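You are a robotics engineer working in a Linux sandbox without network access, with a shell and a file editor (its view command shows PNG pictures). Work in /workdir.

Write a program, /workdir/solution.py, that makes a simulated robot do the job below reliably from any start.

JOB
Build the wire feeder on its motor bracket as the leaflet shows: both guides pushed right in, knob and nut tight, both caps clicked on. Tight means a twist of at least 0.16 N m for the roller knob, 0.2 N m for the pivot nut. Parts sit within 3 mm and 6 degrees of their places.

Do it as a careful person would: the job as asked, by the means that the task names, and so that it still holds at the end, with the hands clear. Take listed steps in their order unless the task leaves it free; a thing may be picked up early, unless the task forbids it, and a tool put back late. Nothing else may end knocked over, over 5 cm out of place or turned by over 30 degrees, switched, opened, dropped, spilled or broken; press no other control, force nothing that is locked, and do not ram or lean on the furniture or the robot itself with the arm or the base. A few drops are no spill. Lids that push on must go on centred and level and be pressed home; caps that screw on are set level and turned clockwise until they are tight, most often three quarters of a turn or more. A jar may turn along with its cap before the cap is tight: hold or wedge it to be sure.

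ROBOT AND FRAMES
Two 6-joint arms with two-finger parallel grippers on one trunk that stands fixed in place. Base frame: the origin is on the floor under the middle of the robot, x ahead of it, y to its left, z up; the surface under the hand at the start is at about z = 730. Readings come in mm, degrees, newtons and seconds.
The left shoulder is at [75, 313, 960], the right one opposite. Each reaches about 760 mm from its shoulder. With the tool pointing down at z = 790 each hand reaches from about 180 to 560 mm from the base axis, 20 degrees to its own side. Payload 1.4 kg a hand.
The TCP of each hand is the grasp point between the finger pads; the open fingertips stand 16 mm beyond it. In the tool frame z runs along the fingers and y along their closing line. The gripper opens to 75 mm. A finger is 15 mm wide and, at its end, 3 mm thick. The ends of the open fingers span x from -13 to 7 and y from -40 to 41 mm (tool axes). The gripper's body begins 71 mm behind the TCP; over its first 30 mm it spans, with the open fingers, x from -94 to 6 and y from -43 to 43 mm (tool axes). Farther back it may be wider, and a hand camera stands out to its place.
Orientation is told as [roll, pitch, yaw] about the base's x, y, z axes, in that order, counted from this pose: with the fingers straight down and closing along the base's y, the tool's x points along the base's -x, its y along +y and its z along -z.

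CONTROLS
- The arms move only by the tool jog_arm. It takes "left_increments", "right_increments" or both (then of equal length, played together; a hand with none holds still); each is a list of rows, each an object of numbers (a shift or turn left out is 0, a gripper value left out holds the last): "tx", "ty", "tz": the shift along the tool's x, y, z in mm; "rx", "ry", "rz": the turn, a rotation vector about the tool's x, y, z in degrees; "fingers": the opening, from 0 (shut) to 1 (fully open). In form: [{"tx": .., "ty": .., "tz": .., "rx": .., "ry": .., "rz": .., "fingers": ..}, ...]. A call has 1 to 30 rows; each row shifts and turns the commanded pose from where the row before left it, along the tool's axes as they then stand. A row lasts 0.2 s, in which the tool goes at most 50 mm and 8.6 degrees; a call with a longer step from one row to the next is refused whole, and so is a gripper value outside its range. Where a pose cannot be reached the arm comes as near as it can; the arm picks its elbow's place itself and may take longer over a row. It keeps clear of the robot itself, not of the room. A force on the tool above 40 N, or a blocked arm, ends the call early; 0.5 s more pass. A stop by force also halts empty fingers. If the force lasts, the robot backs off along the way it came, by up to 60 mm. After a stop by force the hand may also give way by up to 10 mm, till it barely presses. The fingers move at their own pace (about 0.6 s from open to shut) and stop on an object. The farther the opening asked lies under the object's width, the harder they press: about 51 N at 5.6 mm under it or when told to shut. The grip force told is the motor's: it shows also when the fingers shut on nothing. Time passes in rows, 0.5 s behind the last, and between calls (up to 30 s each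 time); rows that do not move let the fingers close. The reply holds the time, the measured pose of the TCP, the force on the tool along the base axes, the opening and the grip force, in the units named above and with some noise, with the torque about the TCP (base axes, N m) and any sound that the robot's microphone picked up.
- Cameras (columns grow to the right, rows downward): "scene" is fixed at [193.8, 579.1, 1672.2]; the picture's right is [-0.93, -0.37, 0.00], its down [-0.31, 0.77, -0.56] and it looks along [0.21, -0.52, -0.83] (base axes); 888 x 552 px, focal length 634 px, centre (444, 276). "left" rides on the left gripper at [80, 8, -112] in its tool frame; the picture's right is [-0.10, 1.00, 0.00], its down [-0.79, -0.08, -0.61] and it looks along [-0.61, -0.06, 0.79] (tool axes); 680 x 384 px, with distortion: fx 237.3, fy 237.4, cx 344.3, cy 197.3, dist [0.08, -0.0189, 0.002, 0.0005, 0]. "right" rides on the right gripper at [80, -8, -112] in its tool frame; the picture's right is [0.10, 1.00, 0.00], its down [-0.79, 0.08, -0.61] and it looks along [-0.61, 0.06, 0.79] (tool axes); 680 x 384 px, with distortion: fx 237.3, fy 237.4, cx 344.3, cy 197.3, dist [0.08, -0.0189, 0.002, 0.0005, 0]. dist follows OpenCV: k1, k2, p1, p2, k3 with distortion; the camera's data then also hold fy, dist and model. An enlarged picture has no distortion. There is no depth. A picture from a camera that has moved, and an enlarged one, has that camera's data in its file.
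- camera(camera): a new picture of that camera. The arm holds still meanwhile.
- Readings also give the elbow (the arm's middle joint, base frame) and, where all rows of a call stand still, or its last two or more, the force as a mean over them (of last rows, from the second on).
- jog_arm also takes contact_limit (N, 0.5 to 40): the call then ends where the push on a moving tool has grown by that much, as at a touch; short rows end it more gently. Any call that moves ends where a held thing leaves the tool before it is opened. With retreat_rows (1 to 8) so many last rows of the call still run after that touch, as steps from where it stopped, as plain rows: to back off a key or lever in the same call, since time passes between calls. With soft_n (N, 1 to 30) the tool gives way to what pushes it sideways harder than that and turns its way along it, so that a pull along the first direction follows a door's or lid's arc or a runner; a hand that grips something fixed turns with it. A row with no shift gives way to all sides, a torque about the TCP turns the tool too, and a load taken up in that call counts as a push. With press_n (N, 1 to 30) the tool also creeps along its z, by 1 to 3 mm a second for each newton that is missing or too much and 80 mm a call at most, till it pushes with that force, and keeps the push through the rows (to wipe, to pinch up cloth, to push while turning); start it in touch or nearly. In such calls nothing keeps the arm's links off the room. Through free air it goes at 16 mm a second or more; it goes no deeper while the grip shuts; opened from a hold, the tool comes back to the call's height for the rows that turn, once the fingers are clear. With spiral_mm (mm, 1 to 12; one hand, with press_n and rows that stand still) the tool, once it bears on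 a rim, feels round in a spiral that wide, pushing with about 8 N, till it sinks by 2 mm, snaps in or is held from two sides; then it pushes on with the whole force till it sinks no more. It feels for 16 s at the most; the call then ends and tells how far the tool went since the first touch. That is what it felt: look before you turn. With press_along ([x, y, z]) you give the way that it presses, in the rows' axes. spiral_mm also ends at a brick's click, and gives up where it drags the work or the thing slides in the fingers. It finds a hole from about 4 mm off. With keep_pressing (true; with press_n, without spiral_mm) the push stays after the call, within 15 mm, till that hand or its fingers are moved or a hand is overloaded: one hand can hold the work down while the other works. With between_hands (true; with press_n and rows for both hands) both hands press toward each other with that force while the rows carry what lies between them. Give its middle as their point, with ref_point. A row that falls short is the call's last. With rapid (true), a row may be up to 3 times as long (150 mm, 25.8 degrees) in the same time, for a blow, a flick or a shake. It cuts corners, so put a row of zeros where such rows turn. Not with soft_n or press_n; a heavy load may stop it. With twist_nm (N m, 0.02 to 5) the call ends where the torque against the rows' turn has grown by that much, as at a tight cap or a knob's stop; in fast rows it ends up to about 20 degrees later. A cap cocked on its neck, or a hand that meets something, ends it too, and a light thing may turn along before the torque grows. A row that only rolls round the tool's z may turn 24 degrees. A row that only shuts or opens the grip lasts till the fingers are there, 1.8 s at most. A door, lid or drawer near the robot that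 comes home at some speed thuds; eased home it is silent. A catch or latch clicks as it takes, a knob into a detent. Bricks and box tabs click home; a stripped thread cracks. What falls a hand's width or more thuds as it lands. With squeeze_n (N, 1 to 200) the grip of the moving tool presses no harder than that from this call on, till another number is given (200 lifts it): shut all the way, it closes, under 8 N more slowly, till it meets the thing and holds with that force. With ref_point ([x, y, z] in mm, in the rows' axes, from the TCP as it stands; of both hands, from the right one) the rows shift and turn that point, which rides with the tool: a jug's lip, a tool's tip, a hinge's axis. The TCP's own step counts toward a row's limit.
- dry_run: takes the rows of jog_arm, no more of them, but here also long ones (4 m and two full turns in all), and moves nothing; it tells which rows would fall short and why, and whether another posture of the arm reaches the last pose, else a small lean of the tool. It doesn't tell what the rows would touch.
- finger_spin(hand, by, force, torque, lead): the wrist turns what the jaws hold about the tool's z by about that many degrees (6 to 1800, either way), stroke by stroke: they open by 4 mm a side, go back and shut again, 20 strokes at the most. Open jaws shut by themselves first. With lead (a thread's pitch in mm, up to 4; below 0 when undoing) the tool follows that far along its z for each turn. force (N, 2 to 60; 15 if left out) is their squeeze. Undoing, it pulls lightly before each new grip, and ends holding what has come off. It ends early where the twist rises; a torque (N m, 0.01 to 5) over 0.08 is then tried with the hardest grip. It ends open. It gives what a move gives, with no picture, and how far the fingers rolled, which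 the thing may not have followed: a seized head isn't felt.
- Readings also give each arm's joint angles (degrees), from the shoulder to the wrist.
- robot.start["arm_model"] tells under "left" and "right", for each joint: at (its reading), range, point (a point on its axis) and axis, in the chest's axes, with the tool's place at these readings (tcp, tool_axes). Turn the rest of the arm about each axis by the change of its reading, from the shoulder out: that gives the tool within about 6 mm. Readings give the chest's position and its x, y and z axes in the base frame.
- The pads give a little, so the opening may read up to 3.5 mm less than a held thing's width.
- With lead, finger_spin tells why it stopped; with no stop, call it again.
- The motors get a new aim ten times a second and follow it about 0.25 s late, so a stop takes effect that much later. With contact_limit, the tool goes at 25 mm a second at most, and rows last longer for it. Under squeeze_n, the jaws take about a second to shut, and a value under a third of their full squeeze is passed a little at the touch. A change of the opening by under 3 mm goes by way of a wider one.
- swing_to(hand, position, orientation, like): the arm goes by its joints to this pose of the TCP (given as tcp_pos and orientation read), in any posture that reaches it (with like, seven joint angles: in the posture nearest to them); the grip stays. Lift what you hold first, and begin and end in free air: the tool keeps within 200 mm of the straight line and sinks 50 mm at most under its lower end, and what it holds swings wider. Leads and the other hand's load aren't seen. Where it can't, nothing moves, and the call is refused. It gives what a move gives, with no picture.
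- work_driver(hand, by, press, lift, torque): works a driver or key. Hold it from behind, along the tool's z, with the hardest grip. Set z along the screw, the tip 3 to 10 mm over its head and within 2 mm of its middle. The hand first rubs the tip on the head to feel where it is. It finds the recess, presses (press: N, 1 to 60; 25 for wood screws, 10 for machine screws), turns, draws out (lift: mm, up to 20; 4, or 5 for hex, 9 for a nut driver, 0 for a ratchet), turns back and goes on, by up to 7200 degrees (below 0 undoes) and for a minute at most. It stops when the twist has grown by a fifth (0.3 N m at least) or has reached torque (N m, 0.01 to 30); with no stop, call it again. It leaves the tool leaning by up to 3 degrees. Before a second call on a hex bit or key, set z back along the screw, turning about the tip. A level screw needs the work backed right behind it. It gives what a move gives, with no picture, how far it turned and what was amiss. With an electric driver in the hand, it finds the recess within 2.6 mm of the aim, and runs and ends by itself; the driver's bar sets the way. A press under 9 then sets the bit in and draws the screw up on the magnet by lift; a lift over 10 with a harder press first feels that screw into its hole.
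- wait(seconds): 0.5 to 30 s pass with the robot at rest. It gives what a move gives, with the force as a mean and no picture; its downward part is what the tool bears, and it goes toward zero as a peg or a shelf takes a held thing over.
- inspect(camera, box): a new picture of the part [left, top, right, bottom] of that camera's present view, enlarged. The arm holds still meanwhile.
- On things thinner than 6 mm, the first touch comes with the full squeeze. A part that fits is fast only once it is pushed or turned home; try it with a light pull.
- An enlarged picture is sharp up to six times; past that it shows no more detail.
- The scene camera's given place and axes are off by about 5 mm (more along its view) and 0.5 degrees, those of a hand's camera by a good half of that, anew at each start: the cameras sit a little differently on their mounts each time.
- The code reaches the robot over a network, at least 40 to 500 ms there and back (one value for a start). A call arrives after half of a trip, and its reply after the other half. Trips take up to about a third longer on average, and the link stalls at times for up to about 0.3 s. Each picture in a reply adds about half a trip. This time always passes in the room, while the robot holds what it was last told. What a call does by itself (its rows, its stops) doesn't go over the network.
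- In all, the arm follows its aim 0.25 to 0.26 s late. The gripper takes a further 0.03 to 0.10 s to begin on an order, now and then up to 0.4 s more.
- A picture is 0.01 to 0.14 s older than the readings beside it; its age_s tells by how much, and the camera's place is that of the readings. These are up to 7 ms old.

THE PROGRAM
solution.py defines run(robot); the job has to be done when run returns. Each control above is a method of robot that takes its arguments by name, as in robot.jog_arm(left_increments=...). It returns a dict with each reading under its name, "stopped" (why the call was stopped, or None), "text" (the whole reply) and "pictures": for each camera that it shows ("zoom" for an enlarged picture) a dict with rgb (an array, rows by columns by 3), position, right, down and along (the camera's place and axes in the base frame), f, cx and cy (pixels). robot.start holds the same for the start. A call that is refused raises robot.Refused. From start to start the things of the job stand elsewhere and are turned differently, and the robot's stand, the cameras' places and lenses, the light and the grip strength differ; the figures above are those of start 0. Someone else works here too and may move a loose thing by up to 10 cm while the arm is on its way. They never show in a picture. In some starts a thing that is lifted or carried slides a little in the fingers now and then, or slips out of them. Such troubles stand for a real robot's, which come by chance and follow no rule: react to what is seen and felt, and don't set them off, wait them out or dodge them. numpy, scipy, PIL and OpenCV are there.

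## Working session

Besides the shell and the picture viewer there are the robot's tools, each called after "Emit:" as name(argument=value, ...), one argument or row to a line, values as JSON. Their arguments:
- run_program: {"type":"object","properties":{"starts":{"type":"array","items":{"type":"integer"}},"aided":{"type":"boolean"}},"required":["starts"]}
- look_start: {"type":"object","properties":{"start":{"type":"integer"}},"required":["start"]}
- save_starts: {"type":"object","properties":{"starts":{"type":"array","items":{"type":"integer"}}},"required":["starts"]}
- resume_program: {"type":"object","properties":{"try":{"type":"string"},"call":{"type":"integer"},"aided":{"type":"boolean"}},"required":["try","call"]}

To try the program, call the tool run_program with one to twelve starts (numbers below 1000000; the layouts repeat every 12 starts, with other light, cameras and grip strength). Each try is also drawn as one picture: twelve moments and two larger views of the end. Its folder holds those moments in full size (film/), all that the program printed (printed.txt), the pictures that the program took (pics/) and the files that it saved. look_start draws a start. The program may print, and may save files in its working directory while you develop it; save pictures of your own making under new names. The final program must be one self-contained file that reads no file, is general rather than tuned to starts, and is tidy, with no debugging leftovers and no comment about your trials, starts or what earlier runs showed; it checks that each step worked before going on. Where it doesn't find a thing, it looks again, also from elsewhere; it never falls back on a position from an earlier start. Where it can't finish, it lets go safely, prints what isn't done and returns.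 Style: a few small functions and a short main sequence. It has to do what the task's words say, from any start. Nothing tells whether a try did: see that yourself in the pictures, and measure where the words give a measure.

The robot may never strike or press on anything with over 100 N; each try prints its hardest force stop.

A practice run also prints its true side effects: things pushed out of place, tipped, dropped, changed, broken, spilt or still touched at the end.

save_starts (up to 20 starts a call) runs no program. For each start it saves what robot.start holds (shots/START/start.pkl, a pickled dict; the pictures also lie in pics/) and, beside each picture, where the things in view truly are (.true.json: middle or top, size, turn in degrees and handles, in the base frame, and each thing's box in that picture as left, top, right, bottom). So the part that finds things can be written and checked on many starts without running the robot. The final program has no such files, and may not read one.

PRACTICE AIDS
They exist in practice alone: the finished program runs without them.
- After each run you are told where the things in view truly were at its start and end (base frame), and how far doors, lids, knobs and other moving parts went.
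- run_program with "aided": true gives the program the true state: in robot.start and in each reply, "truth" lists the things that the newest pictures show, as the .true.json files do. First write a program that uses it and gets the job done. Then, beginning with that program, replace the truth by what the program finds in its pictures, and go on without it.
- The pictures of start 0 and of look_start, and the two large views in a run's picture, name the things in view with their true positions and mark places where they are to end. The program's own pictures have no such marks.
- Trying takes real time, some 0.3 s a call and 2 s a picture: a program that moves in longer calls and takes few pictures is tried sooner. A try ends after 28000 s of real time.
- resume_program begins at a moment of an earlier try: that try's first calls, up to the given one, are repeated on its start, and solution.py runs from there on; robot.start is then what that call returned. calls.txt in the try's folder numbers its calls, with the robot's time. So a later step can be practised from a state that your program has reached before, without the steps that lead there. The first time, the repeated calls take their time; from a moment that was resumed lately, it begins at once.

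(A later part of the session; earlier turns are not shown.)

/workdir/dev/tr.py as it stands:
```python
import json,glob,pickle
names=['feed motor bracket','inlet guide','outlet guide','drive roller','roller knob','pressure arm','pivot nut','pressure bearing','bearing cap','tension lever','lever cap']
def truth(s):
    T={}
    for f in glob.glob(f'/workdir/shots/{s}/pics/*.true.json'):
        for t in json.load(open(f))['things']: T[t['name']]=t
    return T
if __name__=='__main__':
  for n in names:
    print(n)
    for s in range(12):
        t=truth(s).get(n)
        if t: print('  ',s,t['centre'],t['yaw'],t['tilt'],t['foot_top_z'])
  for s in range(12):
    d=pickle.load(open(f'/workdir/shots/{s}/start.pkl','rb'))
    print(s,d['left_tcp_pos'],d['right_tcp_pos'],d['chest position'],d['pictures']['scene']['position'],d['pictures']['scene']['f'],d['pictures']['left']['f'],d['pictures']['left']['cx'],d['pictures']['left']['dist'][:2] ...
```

Emit:
run_program(
  starts=[9],
)

```text
start 9: the program ran to its end; ended at 1 s after 8 calls; force stops 0; side effects: none; picture: runs/002_start9/film.png
truly, at the start (base frame, mm): feed motor bracket middle [410.0, -110.0, 781.0], turned -90.0 degrees; drive roller middle [261.0, 226.0, 736.0], turned -21.0 degrees; inlet guide middle [563.0, 148.0, 736.0], turned 121.0 degrees; outlet guide middle [426.0, -305.0, 746.0], turned 62.0 degrees; pressure arm middle [245.0, 9.0, 744.0], turned -73.0 degrees; pressure bearing middle [571.0, -161.0, 734.0], turned -62.0 degrees; tension lever middle [455.0, -227.0, 738.0], turned 84.0 degrees; roller knob middle [336.0, 11.0, 738.0], turned 64.0 degrees; pivot nut middle [564.0, -17.0, 737.0], turned -21.0 degrees; bearing cap middle [271.0, -328.0, 736.0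], turned 139.0 degrees; lever cap middle [412.0, -391.0, 746.0], turned 115.0 degrees; roller parts board middle [410.0, 130.0, 742.0], turned -90.0 degrees; lever parts board middle [472.0, -360.0, 742.0], turned -91.0 degrees; wire feeder leaflet middle [740.0, -138.0, 863.0], turned -89.0 degrees
truly, at the end (base frame, mm): feed motor bracket middle [410.0, -110.0, 781.0], turned -90.0 degrees; drive roller middle [261.0, 226.0, 736.0], turned -21.0 degrees; inlet guide middle [563.0, 148.0, 736.0], turned 121.0 degrees; outlet guide middle [426.0, -305.0, 746.0], turned 62.0 degrees; pressure arm middle [245.0, 9.0, 744.0], turned -73.0 degrees; pressure bearing middle [571.0, -161.0, 734.0], turned -62.0 degrees; tension lever middle [455.0, -227.0, 738.0], turned 84.0 degrees; roller knob middle [336.0, 11.0, 738.0], turned 64.0 degrees; pivot nut middle [564.0, -17.0, 737.0], turned -21.0 degrees; bearing cap middle [271.0, -328.0, 736.0], turned 139.0 degrees; lever cap middle [412.0, -391.0, 746.0], turned 115.0 degrees; roller parts board middle [410.0, 130.0, 742.0], turned -90.0 degrees; lever parts board middle [472.0, -360.0, 742.0], turned -91.0 degrees; wire feeder leaflet middle [740.0, -138.0, 863.0], turned -89.0 degrees
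1.58 times; it has an f, cx and cy of its own {'position': array([  56.9, -699.7, 1390.4]), 'right': array([ 0.828 , -0.5607,  0.    ]), 'down': array([-0.3712, -0.5482, -0.7495]), 'along': array([ 0.4202,  0.6206, -0.662 ]), 'f': 1196.0, 'cx': 187.7, 'cy': 435.3, 'age_s': 0.071, 'rgb': (552, 888, 3)}
5.52 times; it has an f, cx and cy of its own {'position': array([  56.9, -699.7, 1390.4]), 'right': array([ 0.828 , -0.5607,  0.    ]), 'down': array([-0.3712, -0.5482, -0.7495]), 'along': array([ 0.4202,  0.6206, -0.662 ]), 'f': 4185.8, 'cx': -527.5, 'cy': 1413.1, 'age_s': 0.068, 'rgb': (552, 888, 3)}
4.25 times; it has an f, cx and cy of its own {'position': array([  56.9, -699.7, 1390.4]), 'right': array([ 0.828 , -0.5607,  0.    ]), 'down': array([-0.3712, -0.5482, -0.7495]), 'along': array([ 0.4202,  0.6206, -0.662 ]), 'f': 3219.9, 'cx': -791.6, 'cy': 917.2, 'age_s': 0.074, 'rgb': (552, 888, 3)}
5.02 times; it has an f, cx and cy of its own {'position': array([  56.9, -699.7, 1390.4]), 'right': array([ 0.828 , -0.5607,  0.    ]), 'down': array([-0.3712, -0.5482, -0.7495]), 'along': array([ 0.4202,  0.6206, -0.662 ]), 'f': 3805.3, 'cx': -213.4, 'cy': 933.4, 'age_s': 0.08, 'rgb': (552, 888, 3)}
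4.60 times; it has an f, cx and cy of its own {'position': array([  56.9, -699.7, 1390.4]), 'right': array([ 0.828 , -0.5607,  0.    ]), 'down': array([-0.3712, -0.5482, -0.7495]), 'along': array([ 0.4202,  0.6206, -0.662 ]), 'f': 3488.2, 'cx': -756.6, 'cy': 671.6, 'age_s': 0.066, 'rgb': (552, 888, 3)}
5.02 times; it has an f, cx and cy of its own {'position': array([  56.9, -699.7, 1390.4]), 'right': array([ 0.828 , -0.5607,  0.    ]), 'down': array([-0.3712, -0.5482, -0.7495]), 'along': array([ 0.4202,  0.6206, -0.662 ]), 'f': 3805.3, 'cx': -188.3, 'cy': 632.3, 'age_s': 0.082, 'rgb': (552, 888, 3)}
3.94 times; it has an f, cx and cy of its own {'position': array([  56.9, -699.7, 1390.4]), 'right': array([ 0.828 , -0.5607,  0.    ]), 'down': array([-0.3712, -0.5482, -0.7495]), 'along': array([ 0.4202,  0.6206, -0.662 ]), 'f': 2989.9, 'cx': -407.7, 'cy': 299.7, 'age_s': 0.068, 'rgb': (552, 888, 3)}
3.35 times; it has an f, cx and cy of its own {'position': array([  56.9, -699.7, 1390.4]), 'right': array([ 0.828 , -0.5607,  0.    ]), 'down': array([-0.3712, -0.5482, -0.7495]), 'along': array([ 0.4202,  0.6206, -0.662 ]), 'f': 2536.9, 'cx': 507.6, 'cy': 187.3, 'age_s': 0.064, 'rgb': (552, 888, 3)}
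```

```bash
cd /workdir && ls -R runs/002_start9; cat runs/002_start9/calls.txt; python3 -c "
from PIL import Image
import glob
fs=sorted(glob.glob('runs/002_start9/pics/*zoom*.png'))
print(fs)
for g in range(2):
    W=Image.new('RGB',(888*2,552*2))
    for i in range(4):
        W.paste(Image.open(fs[g*4+i]),((i%2)*888,(i//2)*552))
    W.save(f'dev/v/leaf{g}.png')
"
```

```text
runs/002_start9:
calls.txt
film
film.png
pics
printed.txt
solution.py

runs/002_start9/film:
00_0s.png
01_0s.png
02_0s.png
03_0s.png
04_0s.png
05_0s.png
06_1s.png
07_1s.png
08_1s.png
09_1s.png
10_1s.png
11_1s.png

runs/002_start9/pics:
000_left.json
000_left.png
000_right.json
000_right.png
000_scene.json
000_scene.png
001_zoom.json
001_zoom.png
002_zoom.json
002_zoom.png
003_zoom.json
003_zoom.png
004_zoom.json
004_zoom.png
005_zoom.json
005_zoom.png
006_zoom.json
006_zoom.png
007_zoom.json
007_zoom.png
008_zoom.json
008_zoom.png
1 0.1 s inspect
2 0.2 s inspect
3 0.4 s inspect
4 0.5 s inspect
5 0.6 s inspect
6 0.8 s inspect
7 0.9 s inspect
8 1.0 s inspect
['runs/002_start9/pics/001_zoom.png', 'runs/002_start9/pics/002_zoom.png', 'runs/002_start9/pics/003_zoom.png', 'runs/002_start9/pics/004_zoom.png', 'runs/002_start9/pics/005_zoom.png', 'runs/002_start9/pics/006_zoom.png', 'runs/002_start9/pics/007_zoom.png', 'runs/002_start9/pics/008_zoom.png']
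```

View /workdir/dev/v/leaf0.png

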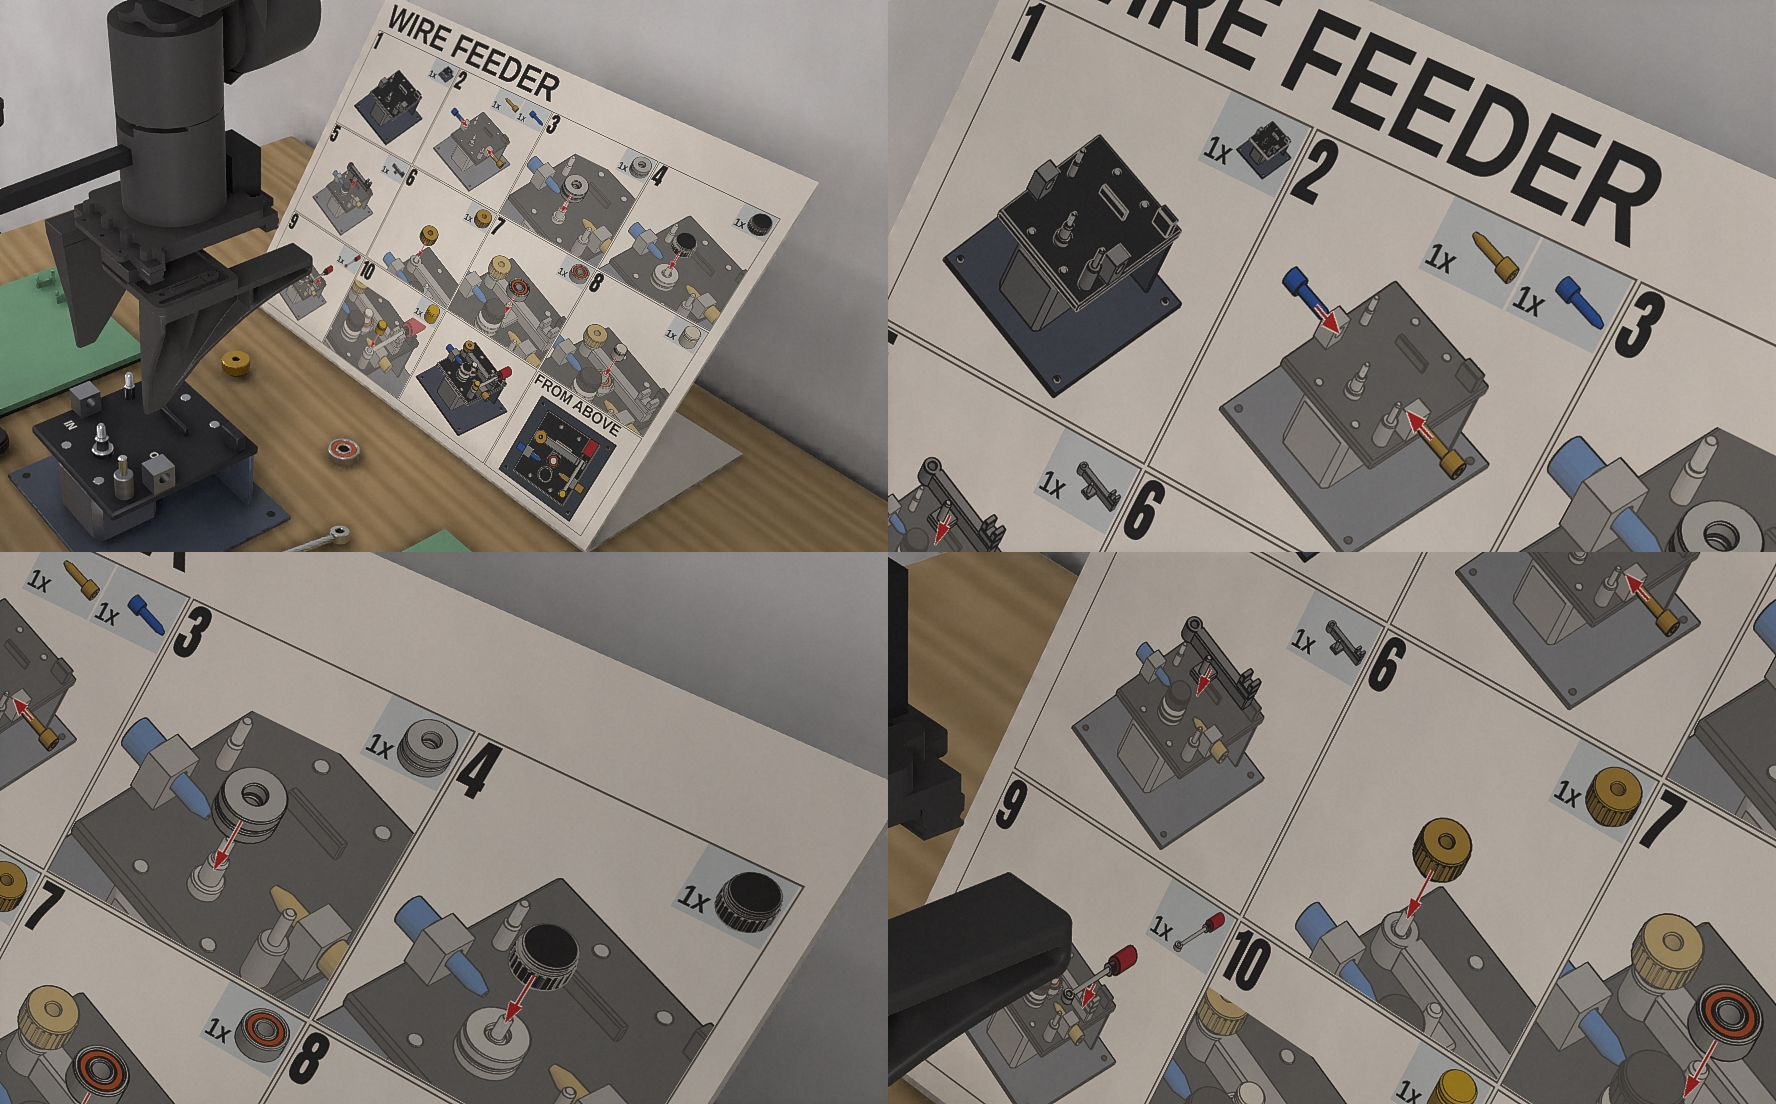

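View /workdir/dev/v/leaf1.png

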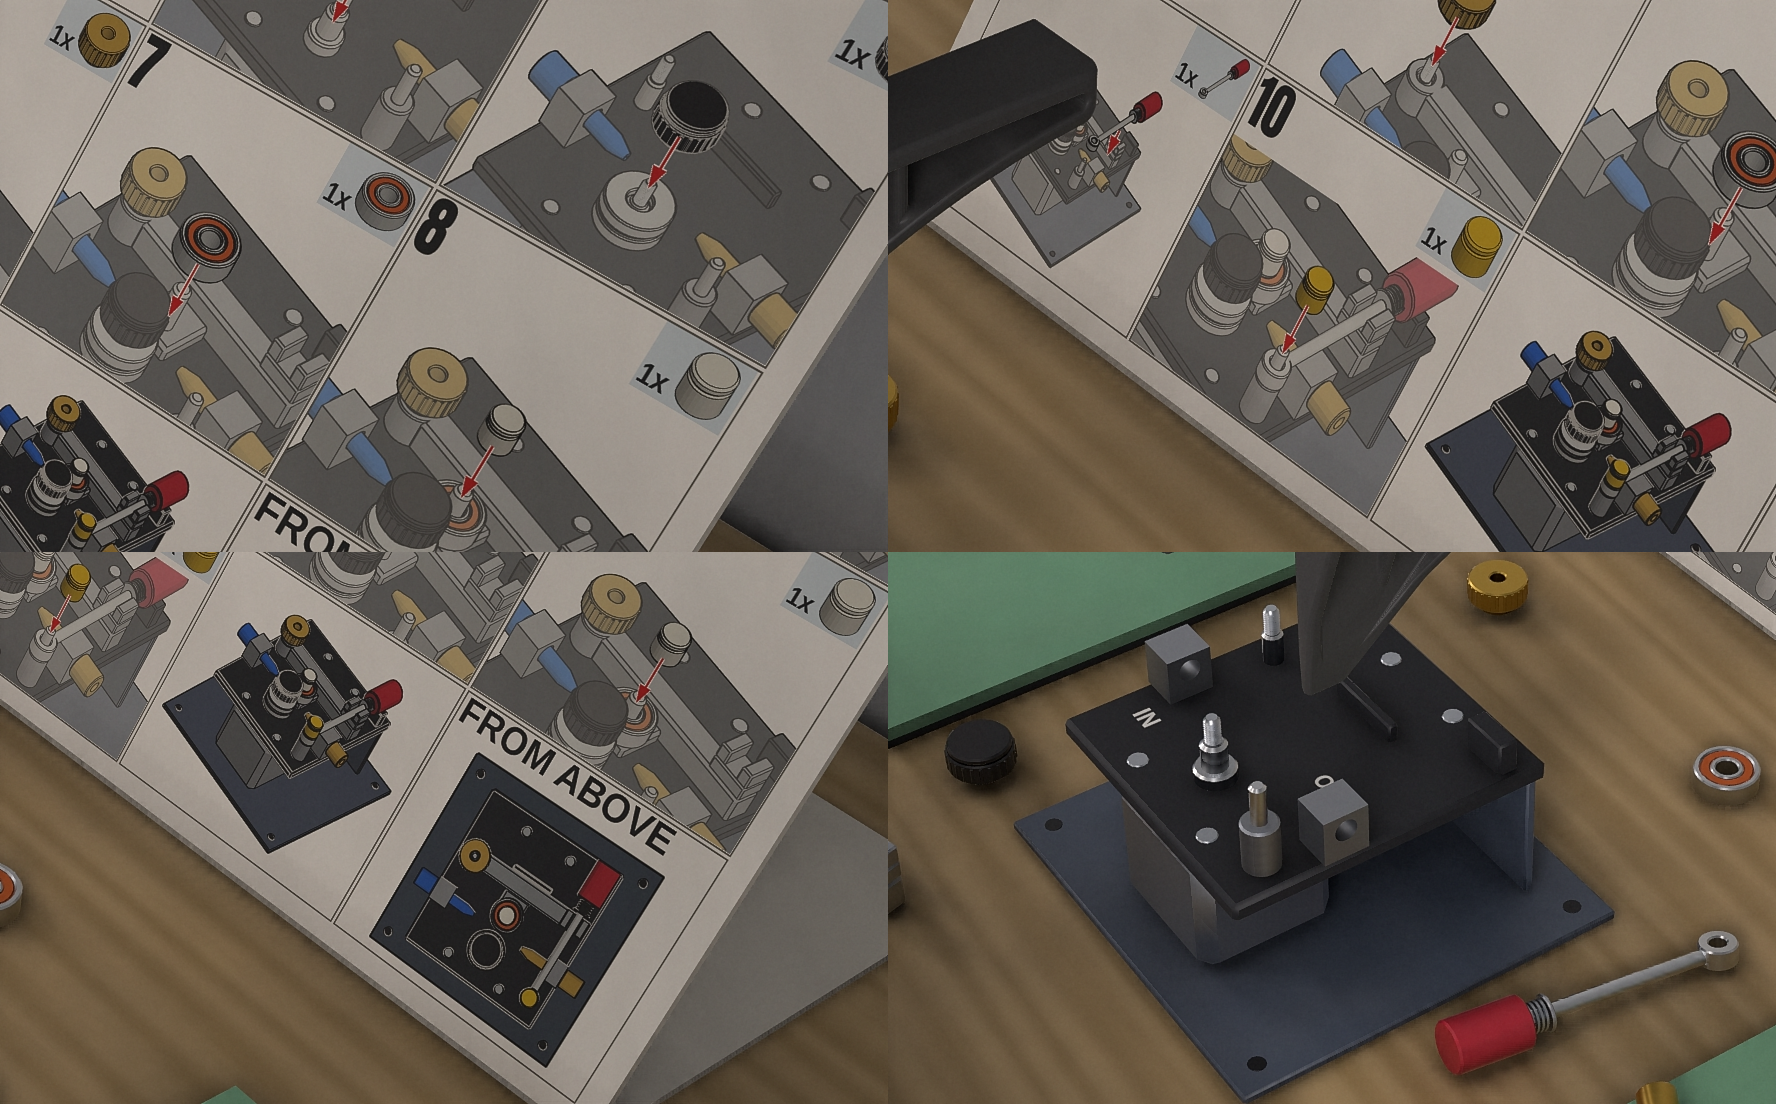

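```bash
cd /workdir && cat > solution.py <<'E'
import numpy as np, time, os
def show(tag,r,h='right'):
    print(tag,r['time'],r[h+'_tcp_pos'],r[h+'_orientation'],r[h+'_force'],r[h+'_joint angles'],r['stopped'],list(r.get('pictures',{})),round(time.time()-T0,1))
def run(robot):
    global T0
    T0=time.time()
    print(os.getcwd(), os.cpu_count())
    print(robot.start['truth'][:2] if isinstance(robot.start['truth'],list) else robot.start['truth'])
    show('start',robot.start)
    r=robot.swing_to(hand='left',position=[250,400,980],orientation=[0,0,0]); print(r['text'])
    r=robot.swing_to(hand='right',position=[400,-110,900],orientation=[0,0,0]); show('swing',r)
    r=robot.jog_arm(right_increments=[{}]); show('zero',r); print(r['text'][-300:], list(r))
    print(robot.dry_run(right_increments=[{'tx':-300}])['text'])
    for ax in ('tx','ty','tz'):
        for s in (1,1,1,1,1,1,1,1,-1,-1,-1,-1,-1,-1,-1,-1):
            r=robot.jog_arm(right_increments=[{ax:s}]); show(ax+str(s),r)
    r=robot.camera(camera='right'); print(r['text'], list(r),round(time.time()-T0,1))
    r=robot.inspect(camera='right',box=[170,50,510,242]); print(r['text'], list(r),round(time.time()-T0,1))
    r=robot.inspect(camera='right',box=[0,0,680,384]); print(r['text'], {k:(v if k!='rgb' else v.shape) for k,v in r['pictures']['zoom'].items()})
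E
```

```text
(no output)
```

Emit:
run_program(
  starts=[9],
  aided=true,
)

```text
start 9: the program ran to its end; ended at 41 s after 55 calls; force stops 0; side effects: none; picture: runs/003_start9/film.png
truly, at the start (base frame, mm): feed motor bracket middle [410.0, -110.0, 781.0], turned -90.0 degrees; drive roller middle [261.0, 226.0, 736.0], turned -21.0 degrees; inlet guide middle [563.0, 148.0, 736.0], turned 121.0 degrees; outlet guide middle [426.0, -305.0, 746.0], turned 62.0 degrees; pressure arm middle [245.0, 9.0, 744.0], turned -73.0 degrees; pressure bearing middle [571.0, -161.0, 734.0], turned -62.0 degrees; tension lever middle [455.0, -227.0, 738.0], turned 84.0 degrees; roller knob middle [336.0, 11.0, 738.0], turned 64.0 degrees; pivot nut middle [564.0, -17.0, 737.0], turned -21.0 degrees; bearing cap middle [271.0, -328.0, 736.0], turned 139.0 degrees; lever cap middle [412.0, -391.0, 746.0], turned 115.0 degrees; roller parts board middle [410.0, 130.0, 742.0], turned -90.0 degrees; lever parts board middle [472.0, -360.0, 742.0], turned -91.0 degrees; wire feeder leaflet middle [740.0, -138.0, 863.0], turned -89.0 degrees
truly, at the end (base frame, mm): feed motor bracket middle [410.0, -110.0, 781.0], turned -90.0 degrees; drive roller middle [261.0, 226.0, 736.0], turned -21.0 degrees; inlet guide middle [563.0, 148.0, 736.0], turned 121.0 degrees; outlet guide middle [426.0, -305.0, 746.0], turned 62.0 degrees; pressure arm middle [245.0, 9.0, 744.0], turned -73.0 degrees; pressure bearing middle [571.0, -161.0, 734.0], turned -62.0 degrees; tension lever middle [455.0, -227.0, 738.0], turned 84.0 degrees; roller knob middle [336.0, 11.0, 738.0], turned 64.0 degrees; pivot nut middle [564.0, -17.0, 737.0], turned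 -21.0 degrees; bearing cap middle [271.0, -328.0, 736.0], turned 139.0 degrees; lever cap middle [412.0, -391.0, 746.0], turned 115.0 degrees; roller parts board middle [410.0, 130.0, 742.0], turned -90.0 degrees; lever parts board middle [472.0, -360.0, 742.0], turned -91.0 degrees; wire feeder leaflet middle [740.0, -138.0, 863.0], turned -89.0 degrees
, 1.6, 0.2] [26.7, 37.1, 0.0, 73.2, 69.2, 89.7, 26.6] None [] 24.3
tz1 29.3 [399.2, -106.7, 898.9] [0.3, 0.2, 0.0] [1.8, 1.6, -0.9] [26.6, 37.1, 0.0, 73.8, 69.2, 89.7, 26.6] None [] 25.1
tz1 30.1 [398.5, -107.4, 898.0] [0.2, 0.4, 0.0] [2.6, 2.0, 0.8] [26.6, 37.1, 0.0, 74.0, 69.1, 89.7, 26.6] None [] 25.8
tz1 30.9 [398.5, -107.4, 897.9] [0.2, 0.4, 0.0] [1.4, 0.5, 0.4] [26.6, 37.1, 0.0, 74.0, 69.1, 89.7, 26.6] None [] 26.4
tz1 31.6 [397.9, -108.1, 896.5] [0.1, 0.5, 0.0] [4.6, 2.7, 1.9] [26.6, 37.1, 0.0, 74.5, 68.8, 89.7, 26.6] None [] 27.1
tz1 32.4 [397.8, -108.3, 896.3] [0.1, 0.6, 0.0] [2.0, 1.6, -0.1] [26.5, 37.1, 0.0, 74.5, 68.9, 89.7, 26.6] None [] 27.7
tz1 33.2 [398.4, -108.0, 896.0] [0.1, 0.5, 0.0] [1.3, 0.8, 1.2] [26.5, 37.2, 0.0, 74.5, 68.7, 89.7, 26.6] None [] 28.6
tz1 34.0 [398.8, -107.7, 895.0] [0.2, 0.4, 0.0] [2.0, 0.8, 1.6] [26.5, 37.1, 0.0, 74.7, 68.4, 89.7, 26.6] None [] 29.2
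tz1 34.7 [398.5, -107.8, 894.3] [0.2, 0.3, 0.0] [1.9, 1.5, 0.5] [26.5, 37.1, 0.0, 74.9, 68.2, 89.7, 26.6] None [] 29.7
tz-1 35.5 [398.4, -107.9, 894.3] [0.2, 0.3, 0.0] [1.2, 1.6, 1.4] [26.5, 37.1, 0.0, 74.8, 68.2, 89.7, 26.6] None [] 30.2
tz-1 36.3 [398.3, -108.0, 894.5] [0.2, 0.4, -0.1] [0.6, 1.4, -0.7] [26.5, 37.1, 0.0, 74.8, 68.3, 89.7, 26.6] None [] 30.6
tz-1 37.1 [398.4, -108.0, 894.4] [0.2, 0.4, -0.1] [0.4, 1.1, 1.4] [26.5, 37.1, 0.0, 74.8, 68.3, 89.7, 26.6] None [] 31.0
tz-1 37.9 [398.3, -108.1, 894.5] [0.2, 0.4, -0.1] [-0.2, 1.4, -0.2] [26.5, 37.1, 0.0, 74.8, 68.3, 89.7, 26.6] None [] 31.6
tz-1 38.6 [398.3, -108.2, 894.6] [0.2, 0.4, -0.1] [-0.6, 0.1, -0.4] [26.5, 37.1, 0.0, 74.8, 68.3, 89.7, 26.6] None [] 32.4
tz-1 39.4 [398.3, -107.4, 895.1] [0.2, 0.4, 0.0] [1.3, 0.8, -0.8] [26.6, 37.1, 0.0, 74.8, 68.4, 89.7, 26.6] None [] 32.9
tz-1 40.2 [398.4, -108.3, 895.1] [0.2, 0.4, -0.1] [-1.9, -0.3, -1.3] [26.5, 37.1, 0.0, 74.7, 68.4, 89.7, 26.6] None [] 33.6
tz-1 41.0 [398.4, -108.3, 895.1] [0.2, 0.4, -0.1] [-1.7, -0.5, -1.4] [26.5, 37.1, 0.0, 74.7, 68.4, 89.7, 26.6] None [] 34.0
taken ['stopped', 'text', 'taken', 'truth', 'pictures'] 34.8
2.04 times; it has an f, cx and cy of its own ['stopped', 'text', '2.04 times; it has an f, cx and cy of its own', 'truth', 'pictures'] 35.6
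1.04 times; it has an f, cx and cy of its own {'position': array([ 319.2, -117.1, 1007.3]), 'right': array([-0.0956,  0.9954,  0.0012]), 'down': array([0.7915, 0.0752, 0.6066]), 'along': array([ 0.6037,  0.059 , -0.795 ]), 'f': 247.8, 'cx': 345.0, 'cy': 198.1, 'age_s': 0.038, 'rgb': (385, 680, 3)}
```

Emit:
save_starts(
  starts=[12,16,22,28,34],
)

```text
shots/12: start.pkl, pics/000_scene.true.json, pics/000_right.true.json, pics/000_left.true.json
shots/16: start.pkl, pics/000_scene.true.json, pics/000_right.true.json, pics/000_left.true.json
shots/22: start.pkl, pics/000_scene.true.json, pics/000_right.true.json, pics/000_left.true.json
shots/28: start.pkl, pics/000_scene.true.json, pics/000_right.true.json, pics/000_left.true.json
shots/34: start.pkl, pics/000_scene.true.json, pics/000_right.true.json, pics/000_left.true.json
```

```bash
cd /workdir && head -70 runs/003_start9/printed.txt | cut -c1-600; cd dev; python3 -c "
from tr import *
for s in (4,16,28,10,22,34):
    T=truth(s); print(s,[(T[n]['centre'],T[n]['yaw'],T[n]['tilt']) for n in ('feed motor bracket','bearing cap','roller knob') if n in T])
"
```

```text
/workdir/runs/003_start9 2
[{'name': 'feed motor bracket', 'centre': [410.0, -110.0, 781.0], 'size': [170.0, 160.0, 102.0], 'yaw': -90.0, 'tilt': 0, 'foot_top_z': [730.0, 832.0]}, {'name': 'drive roller', 'centre': [261.0, 226.0, 736.0], 'size': [30.0, 30.0, 12.0], 'yaw': -21.0, 'tilt': 0, 'foot_top_z': [730.0, 742.0]}]
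start 0.0 [329.7, -217.7, 974.0] [0.7, -0.5, 0.1] [-0.1, -0.3, 0.1] [14.4, 10.8, 0.0, 94.1, 74.5, 89.4, 14.3] None ['scene', 'right', 'left'] 0.0
time: 1.6
left_tcp_pos: [250.7, 401.5, 980.2]
left_orientation: [0.7, 0.5, -0.1]
left_force: [4.2, 1.3, 2.1]
left_torque: [0.01, 0.05, 0.05]
left_gripper_width: 75.0
left_gripper_force: 0.2
left_joint angles: [-22.8, -3.5, 0.0, 108.0, 75.6, 90.8, -23.0]
left_elbow: [64.1, 301.8, 1223.9]
right_tcp_pos: [329.8, -217.6, 974.0]
right_orientation: [0.8, -0.5, 0.1]
right_force: [-0.3, 0.4, 0.3]
right_torque: [0.03, 0.01, 0.01]
right_gripper_width: 75.0
right_gripper_force: 0.1
right_joint angles: [14.4, 10.8, 0.0, 94.1, 74.5, 89.4, 14.3]
right_elbow: [127.0, -282.9, 1218.8]
chest position: [-0.0, -0.1, 960.0]
chest axes: [[1.0, 0.0001, 0.0], [-0.0001, 1.0, 0.0], [0.0, 0.0, 1.0]]
swing 2.6 [396.7, -111.4, 902.3] [0.2, 0.4, 0.4] [-5.6, -2.5, -2.3] [26.3, 36.1, 0.0, 74.7, 69.4, 89.6, 25.8] None [] 2.0
zero 3.4 [396.7, -111.2, 902.4] [0.2, 0.4, 0.5] [-5.0, -2.4, -0.7] [26.3, 36.1, 0.0, 74.7, 69.4, 89.6, 25.8] None [] 2.4
_width: 75.0
right_gripper_force: 0.1
right_joint angles: [26.3, 36.1, 0.0, 74.7, 69.4, 89.6, 25.8]
right_elbow: [217.1, -222.1, 1173.1]
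right joints allow a turn about the tool's z of: [90.0, -150.0]
chest position: [-0.0, -0.1, 960.0]
chest axes: [[1.0, 0.0, 0.0], [0.0, 1.0, 0.0], [0.0, 0.0, 1.0]] ['stopped', 'text', 'time', 'left_tcp_pos', 'left_orientation', 'left_force', 'left_mean force', 'left_torque', 'left_gripper_width', 'left_gripper_force', 'left_joint angles', 'left_elbow', 'right_tcp_pos', 'right_orientation', 'right_force', 'right_mean force', 'right_torque', 'right_gripper_width', 'right_gripper_force', 'right_joint angles', 'right_elbow', "right joints allow a turn about the tool's z of", 'chest position', 'chest axes', 'truth', 'pictures']
right hand would fall short: row 1 (row 1: joint 4 at its end (1 is at the shoulder); short by 221.0 mm and 0.0 degrees; no clear posture reaches the last pose from here)
tx1 4.3 [396.7, -111.2, 902.4] [0.3, 0.4, 0.5] [-2.8, -1.3, 0.3] [26.3, 36.1, 0.0, 74.7, 69.4, 89.6, 25.8] None [] 3.2
tx1 5.0 [396.5, -110.8, 902.4] [0.3, 0.3, 0.4] [2.3, 0.8, 0.6] [26.3, 36.0, 0.0, 74.8, 69.3, 89.6, 25.9] None [] 3.8
tx1 5.8 [396.6, -110.4, 901.6] [0.3, 0.2, 0.4] [1.8, 0.1, 1.4] [26.4, 36.0, 0.0, 74.9, 69.1, 89.6, 26.0] None [] 4.9
tx1 6.6 [395.7, -111.0, 901.0] [0.2, 0.4, 0.4] [1.9, 0.7, 1.3] [26.4, 36.0, 0.0, 75.1, 69.1, 89.6, 26.0] None [] 5.5
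tx1 7.4 [395.7, -110.7, 900.8] [0.2, 0.4, 0.3] [1.6, 0.1, 0.6] [26.4, 36.1, 0.0, 75.1, 69.1, 89.6, 26.1] None [] 6.2
tx1 8.2 [394.2, -111.0, 899.2] [0.1, 0.6, 0.3] [2.6, 0.6, 1.1] [26.4, 36.0, 0.0, 75.6, 68.9, 89.6, 26.1] None [] 6.8
tx1 9.0 [394.1, -111.0, 899.2] [0.1, 0.6, 0.3] [2.5, 0.5, 1.8] [26.4, 36.0, 0.0, 75.6, 68.9, 89.6, 26.1] None [] 7.5
tx1 9.7 [392.2, -110.7, 898.0] [0.0, 0.9, 0.3] [5.2, 1.9, 1.2] [26.6, 36.0, 0.0, 76.0, 68.9, 89.6, 26.2] None [] 8.1
tx-1 10.5 [392.2, -110.8, 897.8] [0.0, 1.0, 0.3] [0.6, -0.1, 0.0] [26.6, 36.0, 0.0, 76.0, 68.9, 89.6, 26.2] None [] 8.9
tx-1 11.3 [392.3, -110.8, 897.8] [-0.1, 1.0, 0.3] [0.0, -0.6, -1.2] [26.6, 36.0, 0.0, 76.0, 68.9, 89.6, 26.2] None [] 9.9
tx-1 12.1 [392.4, -111.0, 897.8] [-0.1, 1.0, 0.3] [-1.2, -2.0, -1.5] [26.5, 36.0, 0.0, 76.0, 68.9, 89.6, 26.2] None [] 10.8
tx-1 12.9 [393.0, -112.2, 897.9] [0.0, 0.9, 0.2] [-1.8, -0.8, -0.8] [26.4, 36.0, 0.0, 75.9, 68.9, 89.6, 26.2] None [] 11.7
tx-1 13.7 [395.0, -110.5, 899.7] [0.2, 0.5, 0.3] [-4.0, -1.9, -1.7] [26.5, 36.1, 0.0, 75.4, 68.9, 89.6, 26.2] None [] 12.1
tx-1 14.4 [395.5, -111.0, 900.0] [0.2, 0.5, 0.2] [-7.9, -4.0, -2.4] [26.3, 36.1, 0.0, 75.3, 69.0, 89.6, 26.2] None [] 12.7
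tx-1 15.2 [398.9, -109.0, 902.8] [0.5, -0.2, 0.2] [-4.8, -2.3, -0.8] [26.4, 36.1, 0.0, 74.5, 69.0, 89.6, 26.2] None [] 13.4
tx-1 16.0 [399.1, -108.8, 902.4] [0.5, -0.2, 0.2] [-4.7, -2.4, -0.1] [26.4, 36.2, 0.0, 74.4, 68.9, 89.6, 26.2] None [] 13.9
ty1 16.8 [399.5, -107.8, 901.9] [0.5, -0.2, 0.3] [-4.1, -2.4, -1.5] [26.5, 36.4, 0.0, 74.3, 68.9, 89.6, 26.2] None [] 14.6
ty1 17.6 [400.1, -107.2, 902.4] [0.6, -0.4, 0.3] [-4.5, -2.8, -1.6] [26.6, 36.5, 0.0, 73.9, 69.0, 89.6, 26.2] None [] 15.2
ty1 18.4 [400.2, -107.0, 902.3] [0.6, -0.4, 0.3] [-4.4, -2.7, -1.1] [26.6, 36.5, 0.0, 73.9, 68.9, 89.6, 26.2] None [] 15.7
ty1 19.1 [400.2, -105.8, 902.3] [0.6, -0.4, 0.3] [-4.5, -2.2, -1.2] [26.7, 36.6, 0.0, 73.8, 69.0, 89.6, 26.4] None [] 16.3
ty1 19.9 [400.5, -104.7, 903.1] [0.7, -0.5, 0.4] [-4.6, -3.1, -2.0] [26.8, 36.6, 0.0, 73.5, 69.1, 89.6, 26.5] None [] 16.7
ty1 20.7 [400.4, -104.4, 903.1] [0.7, -0.5, 0.4] [-3.8, -3.1, -0.9] [26.9, 36.6, 0.0, 73.5, 69.1, 89.6, 26.5] None [] 17.4
ty1 21.5 [401.0, -103.1, 902.7] [0.7, -0.5, 0.4] [-3.9, -2.7, -1.1] [27.0, 36.9, 0.0, 73.1, 69.2, 89.6, 26.6] None [] 18.0
ty1 22.3 [401.5, -102.2, 902.3] [0.7, -0.5, 0.4] [-5.1, -3.1, -1.0] [27.1, 37.2, 0.0, 72.8, 69.3, 89.6, 26.7] None [] 18.9
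ty-1 23.0 [401.4, -102.4, 902.5] [0.6, -0.5, 0.4] [-3.1, -1.6, -1.5] [27.0, 37.2, 0.0, 72.8, 69.3, 89.6, 26.7] None [] 19.6
ty-1 23.8 [401.7, -102.4, 902.5] [0.7, -0.5, 0.4] [-1.2, -0.9, -0.5] [27.0, 37.2, 0.0, 72.8, 69.3, 89.6, 26.7] None [] 20.2
ty-1 24.6 [401.6, -102.5, 902.5] [0.7, -0.5, 0.3] [-2.5, -1.8, -0.6] [27.0, 37.2, 0.0, 72.8, 69.3, 89.6, 26.7] None [] 20.9
ty-1 25.4 [401.9, -103.0, 902.4] [0.7, -0.5, 0.3] [0.9, -0.3, -0.2] [26.9, 37.1, 0.0, 72.8, 69.3, 89.6, 26.7] None [] 21.5
ty-1 26.2 [402.2, -103.2, 902.4] [0.7, -0.6, 0.2] [2.0, 0.6, -0.1] [26.9, 37.1, 0.0, 72.8, 69.2, 89.6, 26.7] None [] 22.1
ty-1 26.9 [402.1, -104.1, 902.2] [0.6, -0.5, 0.1] [2.4, 1.6, 1.2] [26.8, 37.1, 0.0, 72.9, 69.2, 89.6, 26.6] None [] 22.6
ty-1 27.7 [401.2, -105.0, 901.1] [0.5, -0.2, 0.1] [1.3, 2.0, 0.4] [26.7, 37.1, 0.0, 73.2, 69.2, 89.7, 26.6] None [] 23.6
ty-1 28.5 [401.2, -105.1, 901.1] [0.5, -0.2, 0.1] [0.9, 1.6, 0.2] [26.7, 37.1, 0.0, 73.2, 69.2, 89.7, 26.6] None [] 24.3
tz1 29.3 [399.2, -106.7, 898.9] [0.3, 0.2, 0.0] [1.8, 1.6, -0.9] [26.6, 37.1, 0.0, 73.8, 69.2, 89.7, 26.6] None [] 25.1
tz1 30.1 [398.5, -107.4, 898.0] [0.2, 0.4, 0.0] [2.6, 2.0, 0.8] [26.6, 37.1, 0.0, 74.0, 69.1, 89.7, 26.6] None [] 25.8
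tz1 30.9 [398.5, -107.4, 897.9] [0.2, 0.4, 0.0] [1.4, 0.5, 0.4] [26.6, 37.1, 0.0, 74.0, 69.1, 89.7, 26.6] None [] 26.4
tz1 31.6 [397.9, -108.1, 896.5] [0.1, 0.5, 0.0] [4.6, 2.7, 1.9] [26.6, 37.1, 0.0, 74.5, 68.8, 89.7, 26.6] None [] 27.1
tz1 32.4 [397.8, -108.3, 896.3] [0.1, 0.6, 0.0] [2.0, 1.6, -0.1] [26.5, 37.1, 0.0, 74.5, 68.9, 89.7, 26.6] None [] 27.7
tz1 33.2 [398.4, -108.0, 896.0] [0.1, 0.5, 0.0] [1.3, 0.8, 1.2] [26.5, 37.2, 0.0, 74.5, 68.7, 89.7, 26.6] None [] 28.6
4 [([363.0, -101.0, 781.0], -83.0, 0), ([472.0, -497.0, 736.0], -105.0, 180), ([282.0, 175.0, 748.0], -74.0, 0)]
16 [([363.0, -101.0, 781.0], -83.0, 0), ([472.0, -497.0, 736.0], -105.0, 180), ([282.0, 175.0, 748.0], -74.0, 0)]
28 [([363.0, -101.0, 781.0], -83.0, 0), ([472.0, -497.0, 736.0], -105.0, 180), ([282.0, 175.0, 748.0], -74.0, 0)]
10 [([425.0, 26.0, 781.0], -78.0, 0), ([177.0, -295.0, 736.0], -1.0, 0), ([251.0, 149.0, 743.0], -102.0, 60)]
22 [([425.0, 26.0, 781.0], -78.0, 0), ([177.0, -295.0, 736.0], -1.0, 0), ([251.0, 149.0, 743.0], -102.0, 60)]
34 [([425.0, 26.0, 781.0], -78.0, 0), ([251.0, 149.0, 743.0], -102.0, 60)]
```

```bash
cd /workdir && cat > dev/mont.py <<'E'
import sys
from PIL import Image, ImageDraw
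def mont(fs,out,cols=2,scale=1.0,label=True):
    ims=[Image.open(f).convert('RGB') if isinstance(f,str) else Image.fromarray(f) for f in fs]
    ims=[i.resize((int(i.width*scale),int(i.height*scale)),Image.LANCZOS) for i in ims]
    w=max(i.width for i in ims);h=max(i.height for i in ims)
    W=Image.new('RGB',(w*min(cols,len(ims)),h*((len(ims)+cols-1)//cols)))
    for k,i in enumerate(ims):
        if label and isinstance(fs[k],str): ImageDraw.Draw(i).text((3,3),fs[k].split('/')[-1],fill=(255,255,0))
        W.paste(i,((k%cols)*w,(k//cols)*h))
    W.save(out)
if __name__=='__main__':
    mont(sys.argv[3:],'/workdir/dev/v/m.png',int(sys.argv[1]),float(sys.argv[2]))
E
ls runs/003_start9/pics; python3 dev/mont.py 2 1 runs/003_start9/pics/00[1-3]*.png
```

```text
000_left.json
000_left.png
000_right.json
000_right.png
000_scene.json
000_scene.png
060_right.json
060_right.png
061_zoom.json
061_zoom.png
062_zoom.json
062_zoom.pngTraceback (most recent call last):
  File "/workdir/dev/mont.py", line 13, in <module>
    mont(sys.argv[3:],'/workdir/dev/v/m.png',int(sys.argv[1]),float(sys.argv[2]))
    ~~~~^^^^^^^^^^^^^^^^^^^^^^^^^^^^^^^^^^^^^^^^^^^^^^^^^^^^^^^^^^^^^^^^^^^^^^^^^
  File "/workdir/dev/mont.py", line 4, in mont
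    ims=[Image.open(f).convert('RGB') if isinstance(f,str) else Image.fromarray(f) for f in fs]
         ~~~~~~~~~~^^^
    fp = builtins.open(filename, "rb")
FileNotFoundError: [Errno 2] No such file or directory: 'runs/003_start9/pics/00[1-3]*.png'
```

View /workdir/dev/v/m.png

```text
The path /workdir/dev/v/m.png does not exist. Please provide a valid path.
```

```bash
cd /workdir && python3 dev/mont.py 2 1.3 runs/003_start9/pics/06*.png
```

```text
(no output)
```

View /workdir/dev/v/m.png

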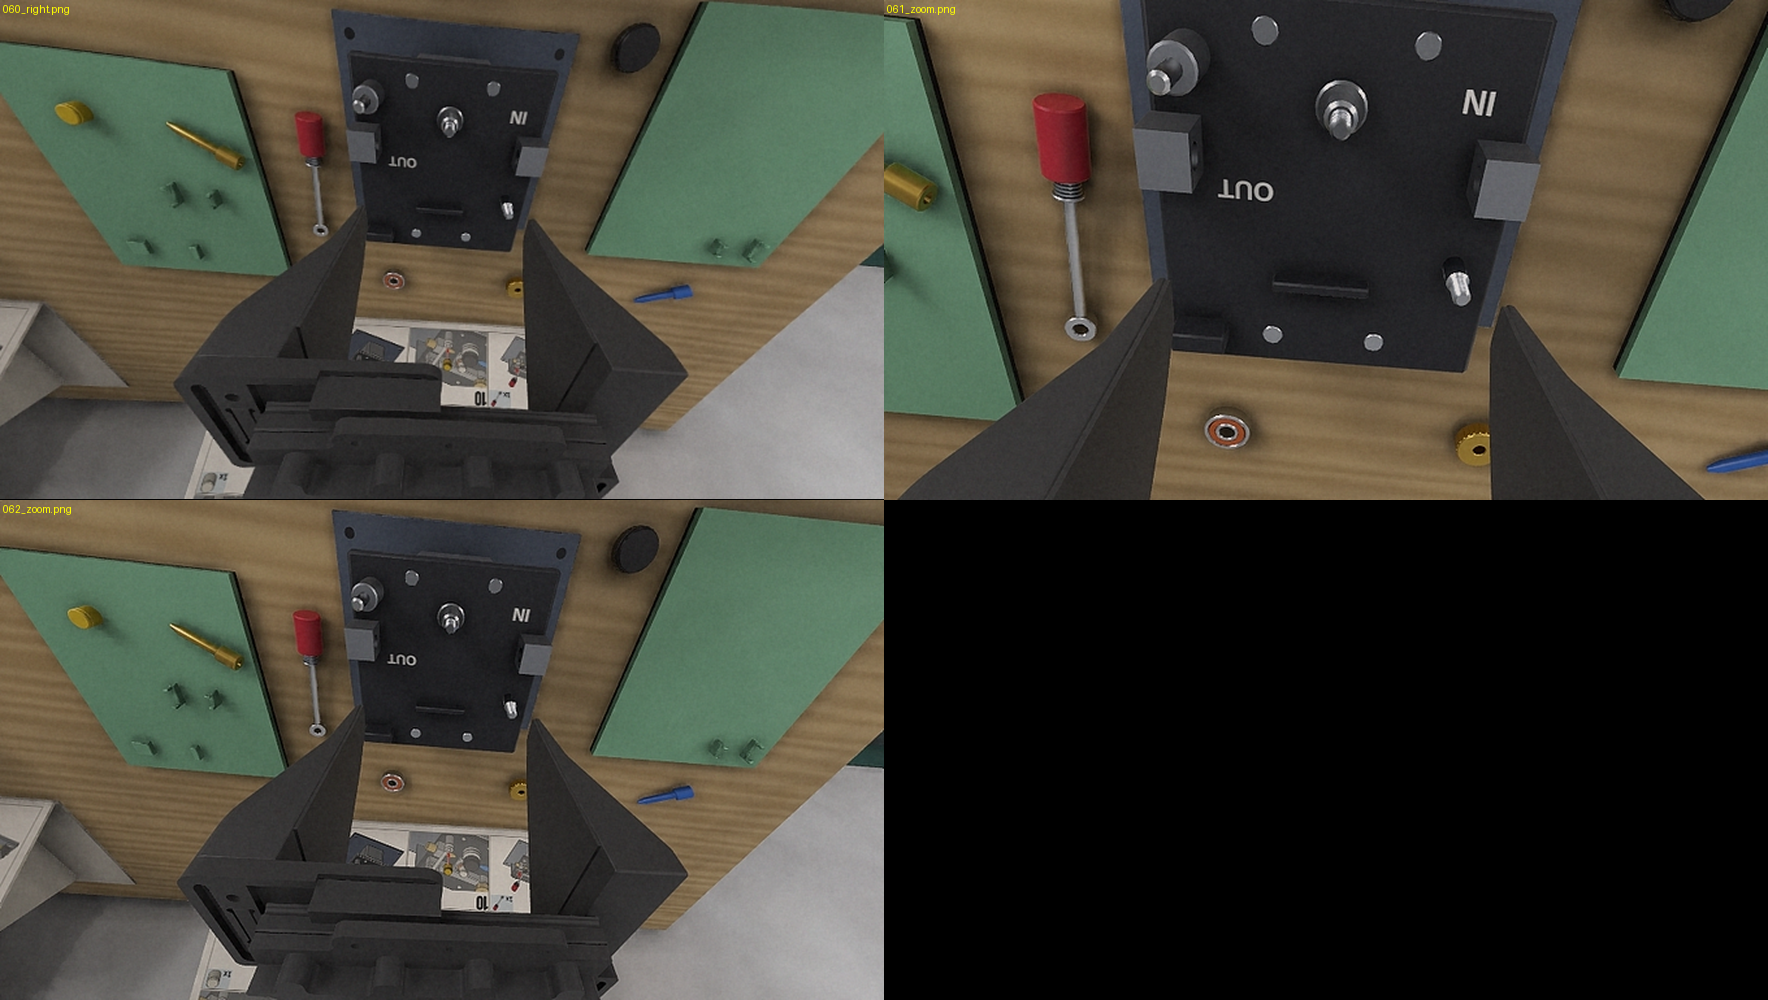

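```bash
cd /workdir/dev && cat > k0.py <<'E'
import pickle,numpy as np
from scipy.spatial.transform import Rotation as Ro
np.set_printoptions(precision=2,suppress=True,linewidth=150)
for s in (0,5):
  d=pickle.load(open(f'/workdir/shots/{s}/start.pkl','rb'))
  for h in ('left','right'):
    m=d['arm_model'][h]
    q=np.array([0,0,0,90,90,90,0.])
    R=np.eye(3);t=np.zeros(3)
    print(s,h)
    for i in range(7):
        p=np.array(m['point'][i]);a=np.array(m['axis'][i])
        print('  ',R@p+t,np.round(R@a,4).tolist())
        Q=Ro.from_rotvec(a*np.radians(q[i]-m['at'][i])).as_matrix()
        t=t+R@(p-Q@p);R=R@Q
    print('  tcp',R@m['tcp']+t,np.round(R@np.array(m['tool_axes']).T,4).tolist(), np.array(d[h+'_tcp_pos'])-m['tcp']-d['chest position'])
E
python3 k0.py
```

```text
0 left
   [ 60.  300.  -40.9] [0.0, 0.0, -1.0]
   [ 79.96 299.98   0.  ] [0.0, 1.0, 0.0]
   [ 79.96 299.98   0.  ] [0.0, 0.0, 0.0]
   [ 79.98 299.93 264.03] [0.0, 1.0, -0.0]
   [325.04 300.   324.02] [0.0, 1.0, -0.0]
   [364.48 299.96 249.98] [1.0, 0.0, 0.0]
   [324.98 300.02 214.71] [0.0, 0.0001, 1.0]
  tcp [281.03 300.    83.72] [[-1.0, 0.0, -0.0], [0.0001, 1.0, -0.0001], [-0.0, -0.0, -1.0]] [0.2 0.1 0. ]
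0 right
   [  60.  -300.   -40.9] [0.0, 0.0, 1.0]
   [  79.99 -300.02    0.  ] [-0.0, 1.0, 0.0]
   [  79.99 -300.02    0.  ] [0.0, 0.0, 0.0]
   [  79.95 -299.95  264.01] [-0.0, 1.0, 0.0]
   [ 324.94 -299.97  324.06] [-0.0, 1.0, -0.0]
   [ 364.48 -299.97  250.05] [-1.0001, -0.0, -0.0001]
   [ 324.99 -300.01  214.75] [0.0001, -0.0001, -1.0]
  tcp [ 281.05 -299.98   83.69] [[-1.0, 0.0001, 0.0001], [0.0, 1.0, -0.0001], [-0.0002, -0.0, -1.0]] [ 0.  -0.1 -0.1]
5 left
   [ 60.  300.  -40.9] [0.0, 0.0, -1.0]
   [ 79.99 299.97   0.  ] [0.0001, 1.0, 0.0]
   [ 79.99 299.97   0.  ] [0.0, 0.0, 0.0]
   [ 79.96 300.01 263.99] [0.0001, 1.0, -0.0]
   [324.98 299.96 324.04] [0.0001, 1.0, -0.0]
   [364.48 299.96 250.04] [1.0, -0.0001, -0.0]
   [324.97 299.96 214.74] [-0.0001, -0.0001, 1.0]
  tcp [280.97 300.03  83.69] [[-1.0, 0.0002, 0.0001], [0.0002, 1.0, 0.0001], [-0.0, 0.0001, -1.0]] [ 0.2 -0.2 -0.2]
5 right
   [  60.  -300.   -40.9] [0.0, 0.0, 1.0]
   [  79.96 -299.97   -0.  ] [-0.0001, 1.0, 0.0]
   [  79.96 -299.97   -0.  ] [0.0, 0.0, 0.0]
   [  79.99 -299.96  264.  ] [-0.0001, 1.0, -0.0]
   [ 325.06 -299.96  324.  ] [-0.0001, 1.0, -0.0]
   [ 364.53 -299.97  250.01] [-1.0, -0.0, 0.0001]
   [ 324.96 -299.98  214.69] [-0.0, -0.0, -1.0]
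  tcp [ 280.99 -300.04   83.72] [[-1.0, -0.0001, -0.0], [-0.0, 1.0, -0.0], [0.0001, -0.0, -1.0]] [-0.  -0.1 -0.1]
```

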